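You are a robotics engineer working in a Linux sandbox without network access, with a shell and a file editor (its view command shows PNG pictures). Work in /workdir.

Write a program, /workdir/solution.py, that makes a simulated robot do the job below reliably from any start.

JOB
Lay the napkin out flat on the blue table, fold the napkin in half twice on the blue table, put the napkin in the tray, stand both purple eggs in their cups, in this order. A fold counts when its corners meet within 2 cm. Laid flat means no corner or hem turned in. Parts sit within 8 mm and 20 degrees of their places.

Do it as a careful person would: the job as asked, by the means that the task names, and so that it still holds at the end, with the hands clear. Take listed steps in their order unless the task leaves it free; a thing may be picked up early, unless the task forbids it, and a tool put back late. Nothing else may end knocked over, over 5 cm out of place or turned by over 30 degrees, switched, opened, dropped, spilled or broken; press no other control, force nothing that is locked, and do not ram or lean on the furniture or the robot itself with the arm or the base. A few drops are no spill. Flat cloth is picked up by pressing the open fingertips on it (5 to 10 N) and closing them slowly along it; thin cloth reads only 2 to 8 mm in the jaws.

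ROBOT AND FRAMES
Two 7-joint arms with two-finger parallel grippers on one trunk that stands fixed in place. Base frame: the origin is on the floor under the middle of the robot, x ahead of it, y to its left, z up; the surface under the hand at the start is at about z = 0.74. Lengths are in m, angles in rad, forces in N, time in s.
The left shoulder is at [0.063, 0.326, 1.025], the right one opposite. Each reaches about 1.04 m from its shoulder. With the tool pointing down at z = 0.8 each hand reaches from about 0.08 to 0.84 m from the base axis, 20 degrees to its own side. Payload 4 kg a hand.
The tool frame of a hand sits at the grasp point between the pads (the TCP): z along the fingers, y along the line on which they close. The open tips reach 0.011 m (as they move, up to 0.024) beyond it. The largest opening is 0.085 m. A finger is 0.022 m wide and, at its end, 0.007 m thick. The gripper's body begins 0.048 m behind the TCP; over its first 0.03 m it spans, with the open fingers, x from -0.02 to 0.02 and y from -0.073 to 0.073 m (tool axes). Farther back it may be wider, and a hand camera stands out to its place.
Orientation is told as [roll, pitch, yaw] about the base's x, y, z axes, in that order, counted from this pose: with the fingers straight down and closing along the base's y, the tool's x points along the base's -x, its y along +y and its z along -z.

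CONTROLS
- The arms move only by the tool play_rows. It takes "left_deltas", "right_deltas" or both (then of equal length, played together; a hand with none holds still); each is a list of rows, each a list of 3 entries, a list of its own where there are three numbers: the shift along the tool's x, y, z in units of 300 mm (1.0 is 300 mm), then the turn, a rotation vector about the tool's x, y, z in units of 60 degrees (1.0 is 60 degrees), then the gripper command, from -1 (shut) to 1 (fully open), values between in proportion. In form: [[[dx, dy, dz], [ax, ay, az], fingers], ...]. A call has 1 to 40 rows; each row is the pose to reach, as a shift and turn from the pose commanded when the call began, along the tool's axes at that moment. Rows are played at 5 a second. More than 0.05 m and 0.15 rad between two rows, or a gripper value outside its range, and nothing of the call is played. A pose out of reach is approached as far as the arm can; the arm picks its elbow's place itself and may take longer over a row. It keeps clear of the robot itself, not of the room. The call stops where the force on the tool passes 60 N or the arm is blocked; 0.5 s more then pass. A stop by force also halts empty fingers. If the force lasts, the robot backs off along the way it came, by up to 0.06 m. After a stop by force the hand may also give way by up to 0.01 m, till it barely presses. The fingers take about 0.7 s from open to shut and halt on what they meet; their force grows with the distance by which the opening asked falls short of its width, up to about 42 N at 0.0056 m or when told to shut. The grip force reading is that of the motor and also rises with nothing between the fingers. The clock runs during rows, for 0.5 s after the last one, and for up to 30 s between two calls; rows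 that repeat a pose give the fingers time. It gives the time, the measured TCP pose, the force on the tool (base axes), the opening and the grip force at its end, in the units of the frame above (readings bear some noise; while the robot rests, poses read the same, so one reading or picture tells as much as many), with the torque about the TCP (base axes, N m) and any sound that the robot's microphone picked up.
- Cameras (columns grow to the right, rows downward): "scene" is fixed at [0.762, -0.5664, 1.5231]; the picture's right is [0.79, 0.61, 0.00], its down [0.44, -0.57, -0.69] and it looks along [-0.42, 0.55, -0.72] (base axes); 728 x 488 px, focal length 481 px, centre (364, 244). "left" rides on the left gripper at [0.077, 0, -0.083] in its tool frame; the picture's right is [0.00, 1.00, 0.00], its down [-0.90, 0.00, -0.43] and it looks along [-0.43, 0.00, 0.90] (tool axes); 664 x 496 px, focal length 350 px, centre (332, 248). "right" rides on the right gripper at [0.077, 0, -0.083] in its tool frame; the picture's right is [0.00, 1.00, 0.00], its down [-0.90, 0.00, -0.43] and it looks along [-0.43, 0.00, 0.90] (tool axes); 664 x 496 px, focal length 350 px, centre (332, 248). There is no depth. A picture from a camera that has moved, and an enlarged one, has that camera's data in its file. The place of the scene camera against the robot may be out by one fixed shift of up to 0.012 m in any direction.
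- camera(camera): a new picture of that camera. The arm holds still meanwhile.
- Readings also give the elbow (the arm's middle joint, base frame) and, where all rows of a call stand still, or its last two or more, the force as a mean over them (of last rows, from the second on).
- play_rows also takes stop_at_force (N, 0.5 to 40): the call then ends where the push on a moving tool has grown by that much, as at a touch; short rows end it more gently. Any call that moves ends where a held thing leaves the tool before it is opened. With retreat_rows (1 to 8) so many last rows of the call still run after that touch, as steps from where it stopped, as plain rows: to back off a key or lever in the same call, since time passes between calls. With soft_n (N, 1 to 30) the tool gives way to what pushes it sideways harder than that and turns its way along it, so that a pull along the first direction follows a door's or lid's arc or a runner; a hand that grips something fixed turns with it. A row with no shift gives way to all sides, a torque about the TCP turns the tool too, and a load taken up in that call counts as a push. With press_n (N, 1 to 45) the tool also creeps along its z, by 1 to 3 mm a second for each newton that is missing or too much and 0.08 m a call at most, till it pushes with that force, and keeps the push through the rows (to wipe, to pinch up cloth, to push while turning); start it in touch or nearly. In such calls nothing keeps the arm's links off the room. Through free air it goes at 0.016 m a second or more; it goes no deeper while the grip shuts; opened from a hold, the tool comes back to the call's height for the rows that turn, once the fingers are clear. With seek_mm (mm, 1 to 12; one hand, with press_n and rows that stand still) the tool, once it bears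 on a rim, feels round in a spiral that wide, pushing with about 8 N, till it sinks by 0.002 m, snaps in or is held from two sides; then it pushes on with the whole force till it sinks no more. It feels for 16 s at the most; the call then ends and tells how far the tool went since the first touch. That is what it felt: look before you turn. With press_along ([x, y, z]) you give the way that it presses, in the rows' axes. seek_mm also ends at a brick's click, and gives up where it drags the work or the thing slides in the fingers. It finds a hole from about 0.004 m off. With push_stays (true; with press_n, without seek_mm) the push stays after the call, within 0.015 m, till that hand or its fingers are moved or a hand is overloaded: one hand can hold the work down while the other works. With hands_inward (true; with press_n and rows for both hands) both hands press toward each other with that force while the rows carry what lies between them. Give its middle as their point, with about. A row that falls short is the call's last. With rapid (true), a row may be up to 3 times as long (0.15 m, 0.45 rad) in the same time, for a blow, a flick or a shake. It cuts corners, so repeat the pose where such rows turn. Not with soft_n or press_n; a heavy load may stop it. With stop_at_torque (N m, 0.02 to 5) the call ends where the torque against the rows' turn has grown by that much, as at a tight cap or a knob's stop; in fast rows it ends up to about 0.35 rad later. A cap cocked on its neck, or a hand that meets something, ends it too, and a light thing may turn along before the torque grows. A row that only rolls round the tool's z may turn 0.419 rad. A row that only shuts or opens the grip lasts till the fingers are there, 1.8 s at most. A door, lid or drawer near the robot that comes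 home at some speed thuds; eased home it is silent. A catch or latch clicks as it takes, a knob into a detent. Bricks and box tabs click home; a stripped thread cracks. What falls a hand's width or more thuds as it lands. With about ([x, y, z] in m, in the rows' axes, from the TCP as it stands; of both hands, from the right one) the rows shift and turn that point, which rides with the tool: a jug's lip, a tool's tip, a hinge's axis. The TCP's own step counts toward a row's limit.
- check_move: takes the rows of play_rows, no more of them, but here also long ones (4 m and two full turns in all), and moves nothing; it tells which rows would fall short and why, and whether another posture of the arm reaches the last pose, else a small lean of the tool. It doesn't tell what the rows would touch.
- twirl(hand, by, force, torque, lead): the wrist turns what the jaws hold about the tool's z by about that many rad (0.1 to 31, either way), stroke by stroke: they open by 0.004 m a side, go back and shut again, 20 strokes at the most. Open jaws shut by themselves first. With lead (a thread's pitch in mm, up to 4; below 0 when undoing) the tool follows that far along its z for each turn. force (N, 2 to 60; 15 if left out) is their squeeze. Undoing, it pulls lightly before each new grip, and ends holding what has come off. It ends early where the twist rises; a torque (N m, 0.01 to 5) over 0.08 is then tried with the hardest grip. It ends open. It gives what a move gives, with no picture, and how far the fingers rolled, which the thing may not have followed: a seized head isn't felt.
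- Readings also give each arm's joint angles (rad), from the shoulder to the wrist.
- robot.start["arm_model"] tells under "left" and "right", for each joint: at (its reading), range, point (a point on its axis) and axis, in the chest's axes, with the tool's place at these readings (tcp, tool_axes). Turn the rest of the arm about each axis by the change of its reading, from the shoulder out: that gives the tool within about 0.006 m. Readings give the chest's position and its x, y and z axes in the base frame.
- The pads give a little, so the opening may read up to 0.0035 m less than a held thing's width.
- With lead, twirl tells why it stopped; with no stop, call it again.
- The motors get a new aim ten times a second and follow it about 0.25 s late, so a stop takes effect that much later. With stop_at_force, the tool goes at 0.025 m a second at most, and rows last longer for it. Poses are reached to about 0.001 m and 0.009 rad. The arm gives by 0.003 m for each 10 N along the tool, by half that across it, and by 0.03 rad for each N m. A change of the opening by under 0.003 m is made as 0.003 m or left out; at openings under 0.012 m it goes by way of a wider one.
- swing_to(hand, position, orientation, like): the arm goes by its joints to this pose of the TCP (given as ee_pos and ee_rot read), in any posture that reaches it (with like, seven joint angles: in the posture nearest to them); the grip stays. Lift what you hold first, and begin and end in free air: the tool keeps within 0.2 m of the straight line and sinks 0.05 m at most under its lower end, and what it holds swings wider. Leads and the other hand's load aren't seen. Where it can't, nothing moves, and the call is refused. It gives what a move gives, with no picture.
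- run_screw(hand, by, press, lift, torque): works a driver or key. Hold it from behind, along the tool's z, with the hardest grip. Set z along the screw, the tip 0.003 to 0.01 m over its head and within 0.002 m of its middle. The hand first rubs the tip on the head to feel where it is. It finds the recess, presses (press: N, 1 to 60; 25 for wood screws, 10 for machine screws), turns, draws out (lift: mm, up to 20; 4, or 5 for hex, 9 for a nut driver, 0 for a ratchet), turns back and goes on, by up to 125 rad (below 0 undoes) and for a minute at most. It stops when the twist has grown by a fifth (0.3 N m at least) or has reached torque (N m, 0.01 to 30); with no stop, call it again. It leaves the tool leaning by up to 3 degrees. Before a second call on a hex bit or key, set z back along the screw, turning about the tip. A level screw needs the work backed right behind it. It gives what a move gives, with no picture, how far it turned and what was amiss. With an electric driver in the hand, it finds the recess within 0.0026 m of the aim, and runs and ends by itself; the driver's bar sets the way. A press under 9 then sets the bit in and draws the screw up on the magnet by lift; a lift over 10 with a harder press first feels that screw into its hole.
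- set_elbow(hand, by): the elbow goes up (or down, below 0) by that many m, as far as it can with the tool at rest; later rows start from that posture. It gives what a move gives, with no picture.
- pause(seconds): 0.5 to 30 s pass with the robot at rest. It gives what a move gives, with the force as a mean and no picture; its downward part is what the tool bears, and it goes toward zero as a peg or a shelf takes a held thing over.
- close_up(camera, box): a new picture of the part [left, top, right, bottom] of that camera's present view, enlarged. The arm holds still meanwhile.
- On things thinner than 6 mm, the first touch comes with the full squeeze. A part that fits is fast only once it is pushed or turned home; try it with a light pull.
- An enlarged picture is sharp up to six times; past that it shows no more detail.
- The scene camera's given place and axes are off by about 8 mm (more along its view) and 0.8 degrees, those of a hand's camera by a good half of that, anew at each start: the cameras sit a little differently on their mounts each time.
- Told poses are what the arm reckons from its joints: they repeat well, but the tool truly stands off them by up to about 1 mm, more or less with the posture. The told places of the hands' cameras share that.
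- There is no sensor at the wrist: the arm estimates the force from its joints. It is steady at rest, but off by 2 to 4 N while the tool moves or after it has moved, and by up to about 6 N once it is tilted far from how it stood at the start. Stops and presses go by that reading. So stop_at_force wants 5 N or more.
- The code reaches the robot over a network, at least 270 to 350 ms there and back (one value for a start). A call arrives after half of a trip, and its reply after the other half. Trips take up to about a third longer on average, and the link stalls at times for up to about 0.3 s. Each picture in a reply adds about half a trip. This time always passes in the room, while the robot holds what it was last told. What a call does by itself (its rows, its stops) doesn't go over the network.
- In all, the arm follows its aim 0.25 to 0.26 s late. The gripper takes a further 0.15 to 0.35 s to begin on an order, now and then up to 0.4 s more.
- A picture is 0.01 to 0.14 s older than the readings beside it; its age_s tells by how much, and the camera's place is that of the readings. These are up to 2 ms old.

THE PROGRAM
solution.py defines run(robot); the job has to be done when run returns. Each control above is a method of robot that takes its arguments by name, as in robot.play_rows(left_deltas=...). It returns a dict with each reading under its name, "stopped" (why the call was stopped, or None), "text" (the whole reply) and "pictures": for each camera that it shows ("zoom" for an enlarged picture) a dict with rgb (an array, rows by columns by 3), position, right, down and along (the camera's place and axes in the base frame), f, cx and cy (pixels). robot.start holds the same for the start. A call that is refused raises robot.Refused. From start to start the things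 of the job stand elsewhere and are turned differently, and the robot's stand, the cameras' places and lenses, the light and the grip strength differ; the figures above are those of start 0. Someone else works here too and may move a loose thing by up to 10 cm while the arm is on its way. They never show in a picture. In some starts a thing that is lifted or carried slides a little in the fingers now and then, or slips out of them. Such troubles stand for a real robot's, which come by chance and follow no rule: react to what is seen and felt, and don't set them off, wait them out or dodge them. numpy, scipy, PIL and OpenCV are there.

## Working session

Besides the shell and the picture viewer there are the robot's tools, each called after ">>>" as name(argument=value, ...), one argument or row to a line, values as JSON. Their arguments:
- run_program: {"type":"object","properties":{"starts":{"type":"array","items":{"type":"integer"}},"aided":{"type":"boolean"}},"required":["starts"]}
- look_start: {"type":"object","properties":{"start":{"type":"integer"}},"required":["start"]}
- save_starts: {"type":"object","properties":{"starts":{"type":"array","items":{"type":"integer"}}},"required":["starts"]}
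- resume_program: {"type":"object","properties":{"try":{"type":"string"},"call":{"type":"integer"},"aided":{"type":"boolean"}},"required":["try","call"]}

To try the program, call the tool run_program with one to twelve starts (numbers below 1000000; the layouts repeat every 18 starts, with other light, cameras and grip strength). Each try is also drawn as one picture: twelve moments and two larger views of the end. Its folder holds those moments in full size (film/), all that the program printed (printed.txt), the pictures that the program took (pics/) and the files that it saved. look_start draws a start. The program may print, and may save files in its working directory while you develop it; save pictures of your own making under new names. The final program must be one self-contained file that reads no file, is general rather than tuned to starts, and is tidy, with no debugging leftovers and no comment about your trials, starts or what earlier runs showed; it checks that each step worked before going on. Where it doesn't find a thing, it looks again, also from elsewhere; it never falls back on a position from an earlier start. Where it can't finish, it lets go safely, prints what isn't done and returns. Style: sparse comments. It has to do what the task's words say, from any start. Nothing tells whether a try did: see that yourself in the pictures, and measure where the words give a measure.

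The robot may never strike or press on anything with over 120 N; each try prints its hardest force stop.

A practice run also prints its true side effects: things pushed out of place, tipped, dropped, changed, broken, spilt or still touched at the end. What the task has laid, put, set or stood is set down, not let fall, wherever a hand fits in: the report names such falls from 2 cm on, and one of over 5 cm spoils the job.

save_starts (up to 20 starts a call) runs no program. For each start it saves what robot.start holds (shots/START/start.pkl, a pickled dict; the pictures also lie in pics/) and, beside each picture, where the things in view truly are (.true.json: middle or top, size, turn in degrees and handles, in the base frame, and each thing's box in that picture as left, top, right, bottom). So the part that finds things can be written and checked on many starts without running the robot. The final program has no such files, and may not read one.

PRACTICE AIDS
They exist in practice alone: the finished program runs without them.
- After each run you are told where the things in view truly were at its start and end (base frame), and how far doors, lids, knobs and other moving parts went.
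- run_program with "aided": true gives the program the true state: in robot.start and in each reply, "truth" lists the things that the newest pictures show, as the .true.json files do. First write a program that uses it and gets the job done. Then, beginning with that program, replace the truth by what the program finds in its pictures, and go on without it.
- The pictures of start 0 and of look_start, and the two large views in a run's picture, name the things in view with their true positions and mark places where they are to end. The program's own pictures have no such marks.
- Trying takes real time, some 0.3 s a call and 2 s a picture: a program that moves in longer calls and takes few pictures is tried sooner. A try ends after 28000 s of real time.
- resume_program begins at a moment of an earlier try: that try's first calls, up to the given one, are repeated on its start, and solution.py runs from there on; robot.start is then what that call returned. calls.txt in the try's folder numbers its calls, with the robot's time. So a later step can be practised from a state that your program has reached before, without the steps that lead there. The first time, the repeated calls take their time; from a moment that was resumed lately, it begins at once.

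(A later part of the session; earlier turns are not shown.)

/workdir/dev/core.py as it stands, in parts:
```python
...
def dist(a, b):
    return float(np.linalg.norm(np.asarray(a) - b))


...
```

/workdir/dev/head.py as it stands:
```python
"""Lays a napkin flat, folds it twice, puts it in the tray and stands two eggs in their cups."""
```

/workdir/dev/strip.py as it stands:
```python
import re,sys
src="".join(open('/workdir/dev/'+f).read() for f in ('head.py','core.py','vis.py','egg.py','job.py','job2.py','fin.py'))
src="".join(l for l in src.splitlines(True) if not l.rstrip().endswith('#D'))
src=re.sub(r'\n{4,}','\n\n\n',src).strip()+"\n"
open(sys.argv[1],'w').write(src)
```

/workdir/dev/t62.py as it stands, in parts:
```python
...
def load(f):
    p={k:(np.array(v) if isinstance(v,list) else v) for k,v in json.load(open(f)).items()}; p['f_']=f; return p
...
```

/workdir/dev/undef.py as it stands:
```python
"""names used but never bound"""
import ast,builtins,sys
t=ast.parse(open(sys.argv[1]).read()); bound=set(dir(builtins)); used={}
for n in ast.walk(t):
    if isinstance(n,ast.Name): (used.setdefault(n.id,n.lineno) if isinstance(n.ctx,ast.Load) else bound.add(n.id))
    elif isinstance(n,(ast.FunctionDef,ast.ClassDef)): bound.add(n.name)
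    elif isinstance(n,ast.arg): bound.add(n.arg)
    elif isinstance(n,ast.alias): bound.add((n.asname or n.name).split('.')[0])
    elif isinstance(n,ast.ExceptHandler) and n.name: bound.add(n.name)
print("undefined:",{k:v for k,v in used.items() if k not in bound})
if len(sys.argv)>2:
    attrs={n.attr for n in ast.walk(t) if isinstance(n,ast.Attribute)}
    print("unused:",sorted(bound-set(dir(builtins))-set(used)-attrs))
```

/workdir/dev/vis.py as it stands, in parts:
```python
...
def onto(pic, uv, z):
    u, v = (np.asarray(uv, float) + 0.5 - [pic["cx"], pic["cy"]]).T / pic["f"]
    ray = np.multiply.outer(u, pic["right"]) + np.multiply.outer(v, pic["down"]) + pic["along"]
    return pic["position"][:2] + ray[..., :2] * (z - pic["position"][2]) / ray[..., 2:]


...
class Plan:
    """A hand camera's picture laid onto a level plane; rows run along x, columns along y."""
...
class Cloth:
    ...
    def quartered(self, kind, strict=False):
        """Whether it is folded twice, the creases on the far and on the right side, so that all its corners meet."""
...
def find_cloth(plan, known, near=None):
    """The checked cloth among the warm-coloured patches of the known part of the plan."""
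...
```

```bash
cd /workdir/dev; sed -n 70,135p job2.py; sed -n 550,590p job.py; cat fin.py
```

```text
        if self.pinch({"right": grip}, [(0, 0, 0), (0.007, 0.007, 0)], press=4):
            if self.carry(({"right": A.at["right"].moved(0.02 * UP)}, 0.012), (at((-0.03, 0.2), 0.765, -0.8), 0.012, 6),
                          (at((-0.04, 0.16), 0.79, -0.8), 0.015), (at((-0.045, 0.05), 0.79, -0.8), 0.015), (at((-0.04, -0.028), 0.775, -0.4), 0.015),
                          (at(end + (-0.028, 0.008), 0.76, 0.1), 0.015), (at(end, 0.751, 0), 0.01)):
                self.steer(pull, lead)
        self.let_go(["right"], 0.04)

    def settled(self):
        """The napkin if it shows in the tray, and whether it lies well there, after a nudge or two if need be."""
        for nudges in (2, 1, 0):
            cloth = self.look_at_tray()
            seen = cloth and self.astray(cloth, cloth.middle)
            if not seen or not 0.19 < cloth.area / SIDE ** 2 < 0.33:
                return cloth, False
            step, turn = seen
            held_off(self.arms, step)  #D
            if VAR.pop("nudge", 0):  #D
                self.nudge(step, np.clip(turn, -0.15, 0.15))  #D
                continue  #D
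            share = max(np.linalg.norm(step) / 0.008, abs(turn) / 0.35)
            if share < 0.8 or not nudges:
                return cloth, share < 1.1
            self.nudge(step, np.clip(turn, -0.15, 0.15))

    def into_tray(self, cloth):
        """Brings the folded napkin into the tray; folds it anew if it comes undone on the way."""
        for _ in range(4):
            self.landmark = cloth.landmark()
            self.look_at_tray()
            self.draw_in(cloth)
            inside, well = self.settled()
            if well:
                return
            if VAR.get("accept") and inside:  #D
                return log("REJECT")  #D
            cloth = inside or self.folded()
            if inside or not cloth.quartered(self.kind):
                if self.arms.reply["time"] > PATIENCE:
                    break
                self.shake_out(cloth)
                cloth = self.fold_napkin()
        raise GiveUp("the napkin would not go neatly into the tray")

    # Eggs

    def egg_scene(self):
        """Rough places of both eggs, and points on the stand and on the tray's rim."""
        A = self.arms
        A.straighten("right")
        eggs = []
        for aside in ((0.08, -0.13), (0.2, -0.13), (-0.05, -0.13), (0.08, 0.2)):
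            aim = self.tray + aside
            A.travel({"right": aimed("right", v3(aim, TABLE), 0.68, lean=(-0.3, 0)), "left": self.rest("left")}, height=0.88)
            pic = A.shot("right")
            if aside == (0.08, -0.13):
                self.tray, self.tray_way = find_tray(pic) or (self.tray, self.tray_way)
                plan = Plan(pic, aim - 0.35, aim + 0.35, TABLE + 0.008, 0.003)
            eggs += [p for p, _ in find_eggs(pic) if all(dist(p, q) > 0.03 for q in eggs)]
            if len(eggs) >= 2:
                break
        r, g, b = plan.rgb.transpose(2, 0, 1)
        stand = plan.opened(g > 1.35 * np.maximum(r, b), 0.012)
        rim = self.over_tray(plan.grid, 0.002) & ~self.over_tray(plan.grid, -0.008)
        return eggs, [np.insert(plan.grid[stand], 2, TABLE + 0.015, 1), np.insert(plan.grid[rim], 2, RIM, 1)]

    def egg_view(self, near):
        A.travel({"right": self.rest("right")})
        if self.pinch({"left": grip}, [(w, w, 0) for w in (0, 0.005, 0.013)]):
            up = [({"left": reachable("left", A.at["left"].moved(z * UP))}, step) for z, step in ((0.06, 0.02), (0.44, 0.04))]
            self.carry(*up, (at(-0.2, 1.2), 0.03), (at(-0.2, 1.2), 1, 4), (at(-0.1, 1.12), 0.03), (at(0.17, 0.78), 0.03), (at(0.2, 0.75), 0.015))
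        self.let_go(["left"])

    def fold_napkin(self):
        """Gives the napkin once it lies folded twice; begins anew where a fold does not come out right."""
        while self.arms.reply["time"] < PATIENCE:
            square = self.flatten()
            log("VARIANT", VAR)  #D
            if square is not None:
                self.fold_once(square)
            cloth = self.folded()
            for within in (0.149, 0.135, 0.149):
                if square is not None and cloth.halved(self.kind):
                    self.fold_twice(cloth, within)
                    cloth = self.folded()
            if VAR.pop("redo", 0):  #D
                log("NEAT2", cloth.quartered(self.kind))  #D
                square = None  #D
            if square is not None and cloth.quartered(self.kind, self.arms.reply["time"] < STRICTNESS):
                return cloth
            log("REDO", self.arms.reply["time"])  #D
            VAR.get("hook", int)()  #D
            if cloth.area < 0.6 * SIDE ** 2 and not (cloth.folds(FAR) == 1 and self.open_up(cloth)):
                self.shake_out(cloth)
        raise GiveUp("the napkin would not fold with its corners meeting")

    def withdraw(self):
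        """Sets down and lets go of whatever the hands hold, and takes them clear."""
        A = self.arms
        busy = [h for h in HANDS if self.holding([h]) or A.at[h].tip[2] < 0.8]
        if busy:
            self.let_go(busy)
        A.travel({h: reachable(h, p.but(tip=v3(p.tip, max(p.tip[2], 0.98)))) for h, p in A.at.items()})


def run(robot):
    job = Job(robot)
    todo = ["lay the napkin flat and fold it twice", "put the napkin in the tray", "stand both eggs in their cups"]
    try:
        job.survey()
        cloth = job.fold_napkin()
        del todo[0]
        job.into_tray(cloth)
        del todo[0]
        job.stand_eggs()
        del todo[0]
    except (GiveUp, robot.Refused) as trouble:
        print("Stopped:", trouble)
    finally:
        print("Not done: " + "; ".join(todo) if todo else "Done.")
        job.withdraw()
```

```bash
cd /workdir/dev; python strip.py /tmp/cand.py; diff final_089.py /tmp/cand.py; for s in 64 66 68 87 77 81 75 72 65 70 74 67; do echo -n "$s "; tail -1 ../runs/089_start$s/calls.txt | cut -c1-60; done
```

```text
534c534
<     def quartered(self, kind):
---
>     def quartered(self, kind, strict=False):
541c541,542
<         return (min(chain) > max(np.median(chain) - 0.08, 0.65) and dist(top, f[2]) < 0.0125 and self.gap(f[2]) < 0.0095
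---
>         curl, short, blunt = (0.035, 0.0098, 0.0075) if strict else (0.08, 0.0125, 0.0095)
>         return (min(chain) > max(np.median(chain) - curl, 0.65) and dist(top, f[2]) < short and self.gap(f[2]) < blunt
689c690,691
< PATIENCE = 2000
---
> # Seconds after which a fold is judged with less margin, and after which the folding is given up.
> STRICTNESS, PATIENCE = 3000, 8000
1208c1210
<             if square is not None and cloth.quartered(self.kind):
---
>             if square is not None and cloth.quartered(self.kind, self.arms.reply["time"] < STRICTNESS):
64 223 530.8 s play_rows
66 258 616.6 s play_rows
68 217 502.3 s play_rows
87 519 1337.0 s play_rows
77 494 1259.2 s play_rows
81 791 2154.3 s play_rows
75 227 537.0 s play_rows
72 190 449.8 s play_rows
65 204 492.9 s play_rows
70 789 2124.6 s play_rows
74 796 2098.4 s play_rows
67 761 2012.8 s play_rows
```

```bash
cd /workdir/dev; sed -i 's/if share < 0.8 or not nudges/if share < 0.6 or not nudges/' job2.py; python strip.py /tmp/cand.py; python undef.py /tmp/cand.py x; echo "-- leftovers"; grep -n "log(\|TAG\|VAR\|DUMP\|#D\|open(\|truth\|\.save\|imwrite" /tmp/cand.py; echo "-- comments"; grep -n "#" /tmp/cand.py; echo "-- prints"; grep -n "print(" /tmp/cand.py; head -20 /tmp/cand.py; wc -l /tmp/cand.py; grep -n "self.kind *=" -B3 -A3 /tmp/cand.py; cat t65.py | head -40; cat dv.py
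```

```text
undefined: {}
unused: ['_', '__init__']
-- leftovers
331:    blue = np.log(cv2.GaussianBlur(plan.rgb[..., 2], (0, 0), 0.8) + 10)
-- comments
613:# The hand as boxes: spans along the tool's x and y, and back from the fingertips.
688:# How far the top layer's checks seem to lie ahead of the napkin as a whole, once it is drawn into the tray.
690:# Seconds after which a fold is judged with less margin, and after which the folding is given up.
791:    # Looking
889:    # Handling cloth
979:    # Laying flat
1067:            # What the strokes have not opened is tucked under.
1079:    # Folding
1126:        # The hands stand one behind the other, so they lean apart.
1139:        # The left hand first slides the top layer back a little, so that its outer finger meets the bottom layer first.
1151:        # The crease rolls on as the hands pull but never back, so they creep up on their goal.
1216:    # The tray
1250:            # The napkin swings as it follows, so its middle makes only a part of a sideways step.
1317:    # Eggs
-- prints
1442:        print("Stopped:", trouble)
1444:        print("Not done: " + "; ".join(todo) if todo else "Done.")
"""Lays a napkin flat, folds it twice, puts it in the tray and stands two eggs in their cups."""
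import itertools
import math
from collections import namedtuple

import cv2
import numpy as np
from scipy import ndimage, optimize
from scipy.spatial.transform import Rotation as Rot

PI = math.pi
HANDS = ("left", "right")
TABLE = 0.74
TIP = 0.024
OPEN = 0.085
SHOULDER = {"left": np.array([0.06, 0.33, 1.025]), "right": np.array([0.06, -0.33, 1.025])}
WRIST = 0.335
NEAR, REACH = 0.33, 0.705
UPPER_ARM, FOREARM = 0.42, 0.314
YAWS = {"left": (0.3, 5.4), "right": (0.9, 6.0)}
1445 /tmp/cand.py
1058-                self.press_corners(cloth)
1059-                cloth = self.overview()
1060-                if cloth.flat(0.965, 0.338, 0.0105, 0.012):
1061:                    self.kind = cloth.kind()
1062-                    return cloth
1063-            choice = best_holds(cloth, spent, lambda p: not self.over_tray(p, 0.03))
1064-            if not choice or stuck > 3 or A.reply["time"] > PATIENCE:
from dv import *
import re
for r in sorted(glob.glob('../runs/090*')):
    L=open(r+'/log.txt').read(); m=re.search(r'KIND \((\d), (\d)\)',L)
    if not m: continue
    k=tuple(map(int,m.groups())); ds=list(pics(r)); out=[]
    i=[i for i,d in enumerate(ds) if d['tag']=='side'][0]
    C=np.array(ds[i]['nap']['own_corners']); c=np.array(ds[i]['nap']['centre'][:2])
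    for d in ds[i-1:i+1]:
        pl=Plan(rgb(d),c-0.2,c+0.2,0.741); cl=find_cloth(pl,pl.seen&(abs(pl.grid-c).max(2)<0.125))
        f=cl.facing(FAR); top,chain=cl.top_corner(f[0],unit(f[1]-f[0]),unit(f[2]+f[3]-f[0]-f[1]),k)
        out+=[np.rint(1000*(top-f[2])),np.round(chain[-2:],2),round(1000*cl.gap(f[2]))]
    print(r[-2:],round(1000*max(dist(p,q) for p in C for q in C)),round(1000*np.ptp(C[:,2])),*out)
import pickle, json, glob, os, sys
from PIL import Image
_d=os.path.dirname(os.path.abspath(__file__))
exec(open(_d+'/core.py').read()); exec(open(_d+'/vis.py').read())
def pics(run):
    D=pickle.load(open(f'{run}/dump.pkl','rb')); fs=sorted(glob.glob(f'{run}/pics/*_zoom.png'))
    if len(fs)!=len(D): fs=fs[-len(D):]
    for d,f in zip(D,fs):
        p={k:(np.array(v) if isinstance(v,list) else v) for k,v in json.load(open(f[:-3]+'json')).items()}
        p['open']=d['open']; d['file']=f; d['pic']=corrected(p,d['mount']); d['nap']=nap({'truth':d['truth'] or []})
        d['name']=os.path.basename(run.rstrip('/')).replace('start','s')+f" t{d['time']:.0f}"
        yield d
def rgb(d):
    d['pic']['rgb']=np.array(Image.open(d['file']).convert('RGB')); return d['pic']
def tile(d,span,px,centre=None,marks=True):
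    pic=rgb(d); T=d['nap']
    c=np.array(centre if centre is not None else T['centre'][:2] if T else onto(pic,[332,248],TABLE))
    pl=Plan(pic,c-span/2,c+span/2+span/px,0.741,span/px); im=np.ascontiguousarray(pl.rgb[:px,:px][::-1,::-1].clip(0,255).astype('u1'))
    if T and marks:
        for j,q in enumerate(T['own_corners']):
            rc=(np.array(q[:2])-pl.lo)/pl.res; P=(int(px-1-rc[1]),int(px-1-rc[0]))
            cv2.circle(im,P,2,(255,0,0),-1); cv2.putText(im,f"{j}",(P[0]+3,P[1]),0,0.4,(255,0,0),1)
    cv2.putText(im,d['name']+(f" {T['lies_open']}" if T else '')+' '+d['tag'],(2,11),0,0.4,(255,255,255),1)
    return im
def sheet(tiles,cols,out='/workdir/w/m.png'):
    tiles=list(tiles)
    while len(tiles)%cols: tiles.append(tiles[0]*0)
    Image.fromarray(np.vstack([np.hstack(tiles[i:i+cols]) for i in range(0,len(tiles),cols)])).save(out)
def high(d): return d['pic']['position'][2]>1.2 and d['time']>73
if __name__=='__main__':
    cols,span,px=int(sys.argv[1]),float(sys.argv[2]),int(sys.argv[3]); cond=sys.argv[4]
    sheet([tile(d,span,px) for r in sys.argv[5:] for d in pics(r) if eval(cond,globals(),dict(d=d,t=d['time'],tag=d['tag']))][:60],cols)
```

```bash
cd /workdir/dev; cat > /tmp/chk.py <<'E'
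import sys,glob,json,os,itertools
sys.path.insert(0,'/tmp'); import cand as S, numpy as np
from PIL import Image
TR={64:(.402,-.13),65:(.502,-.18),66:(.402,-.18),68:(.402,-.23),70:(.402,-.28),87:(.552,-.08),77:(.452,-.13),81:(.402,-.08),75:(.552,-.13),72:(.452,-.18),74:(.402,-.23)}
for s,tr in TR.items():
    tr=np.array(tr); d=f'../runs/089_start{s}'
    times={int(l.split()[0]):float(l.split()[1]) for l in open(d+'/calls.txt')}
    P=[]
    for f in sorted(glob.glob(d+'/pics/*_zoom.json')):
        p={k:(np.array(v) if isinstance(v,list) else v) for k,v in json.load(open(f)).items()}; p['f_']=f
        p['t']=times.get(int(os.path.basename(f)[:3]),0); p['aim']=S.onto(p,[p['cx'],p['cy']-0.27*p['f']],S.TABLE); P.append(p)
    p=[p for p in P if p['position'][2]>1.2 and p['t']>80 and S.dist(p['aim'],tr)>0.25 and p['aim'][1]>tr[1]][-1]
    p['rgb']=np.array(Image.open(p['f_'][:-4]+'png').convert('RGB'))
    pl=S.Plan(p,p['aim']-0.3,p['aim']+0.3,0.741); cl=S.find_cloth(pl,pl.seen&(pl.grid[...,1]>tr[1]+0.145))
    ks=list(itertools.product((0,1),(0,1)))
    print(s,'loose',[int(cl.quartered(k)) for k in ks],'strict',[int(cl.quartered(k,True)) for k in ks],flush=True)
E
timeout 120 python /tmp/chk.py
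```

```text
64 loose [0, 0, 0, 1] strict [0, 0, 0, 1]
65 loose [0, 0, 1, 0] strict [0, 0, 0, 0]
66 loose [0, 0, 0, 1] strict [0, 0, 0, 1]
68 loose [0, 0, 1, 0] strict [0, 0, 1, 0]
70 loose [1, 0, 0, 0] strict [0, 0, 0, 0]
87 loose [1, 0, 0, 0] strict [1, 0, 0, 0]
77 loose [0, 0, 1, 0] strict [0, 0, 1, 0]
81 loose [0, 0, 0, 1] strict [0, 0, 0, 1]
75 loose [0, 0, 1, 0] strict [0, 0, 1, 0]
72 loose [0, 0, 1, 0] strict [0, 0, 1, 0]
74 loose [1, 0, 0, 0] strict [0, 0, 0, 0]
```

```bash
cd /workdir; cp /tmp/cand.py solution.py; cp /tmp/cand.py dev/final_091.py; python -c "import solution; print(callable(solution.run))"; diff dev/final_089.py solution.py
```

```text
True
534c534
<     def quartered(self, kind):
---
>     def quartered(self, kind, strict=False):
541c541,542
<         return (min(chain) > max(np.median(chain) - 0.08, 0.65) and dist(top, f[2]) < 0.0125 and self.gap(f[2]) < 0.0095
---
>         curl, short, blunt = (0.035, 0.0098, 0.0075) if strict else (0.08, 0.0125, 0.0095)
>         return (min(chain) > max(np.median(chain) - curl, 0.65) and dist(top, f[2]) < short and self.gap(f[2]) < blunt
689c690,691
< PATIENCE = 2000
---
> # Seconds after which a fold is judged with less margin, and after which the folding is given up.
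> STRICTNESS, PATIENCE = 3000, 8000
1208c1210
<             if square is not None and cloth.quartered(self.kind):
---
>             if square is not None and cloth.quartered(self.kind, self.arms.reply["time"] < STRICTNESS):
1294c1296
<             if share < 0.8 or not nudges:
---
>             if share < 0.6 or not nudges:
```

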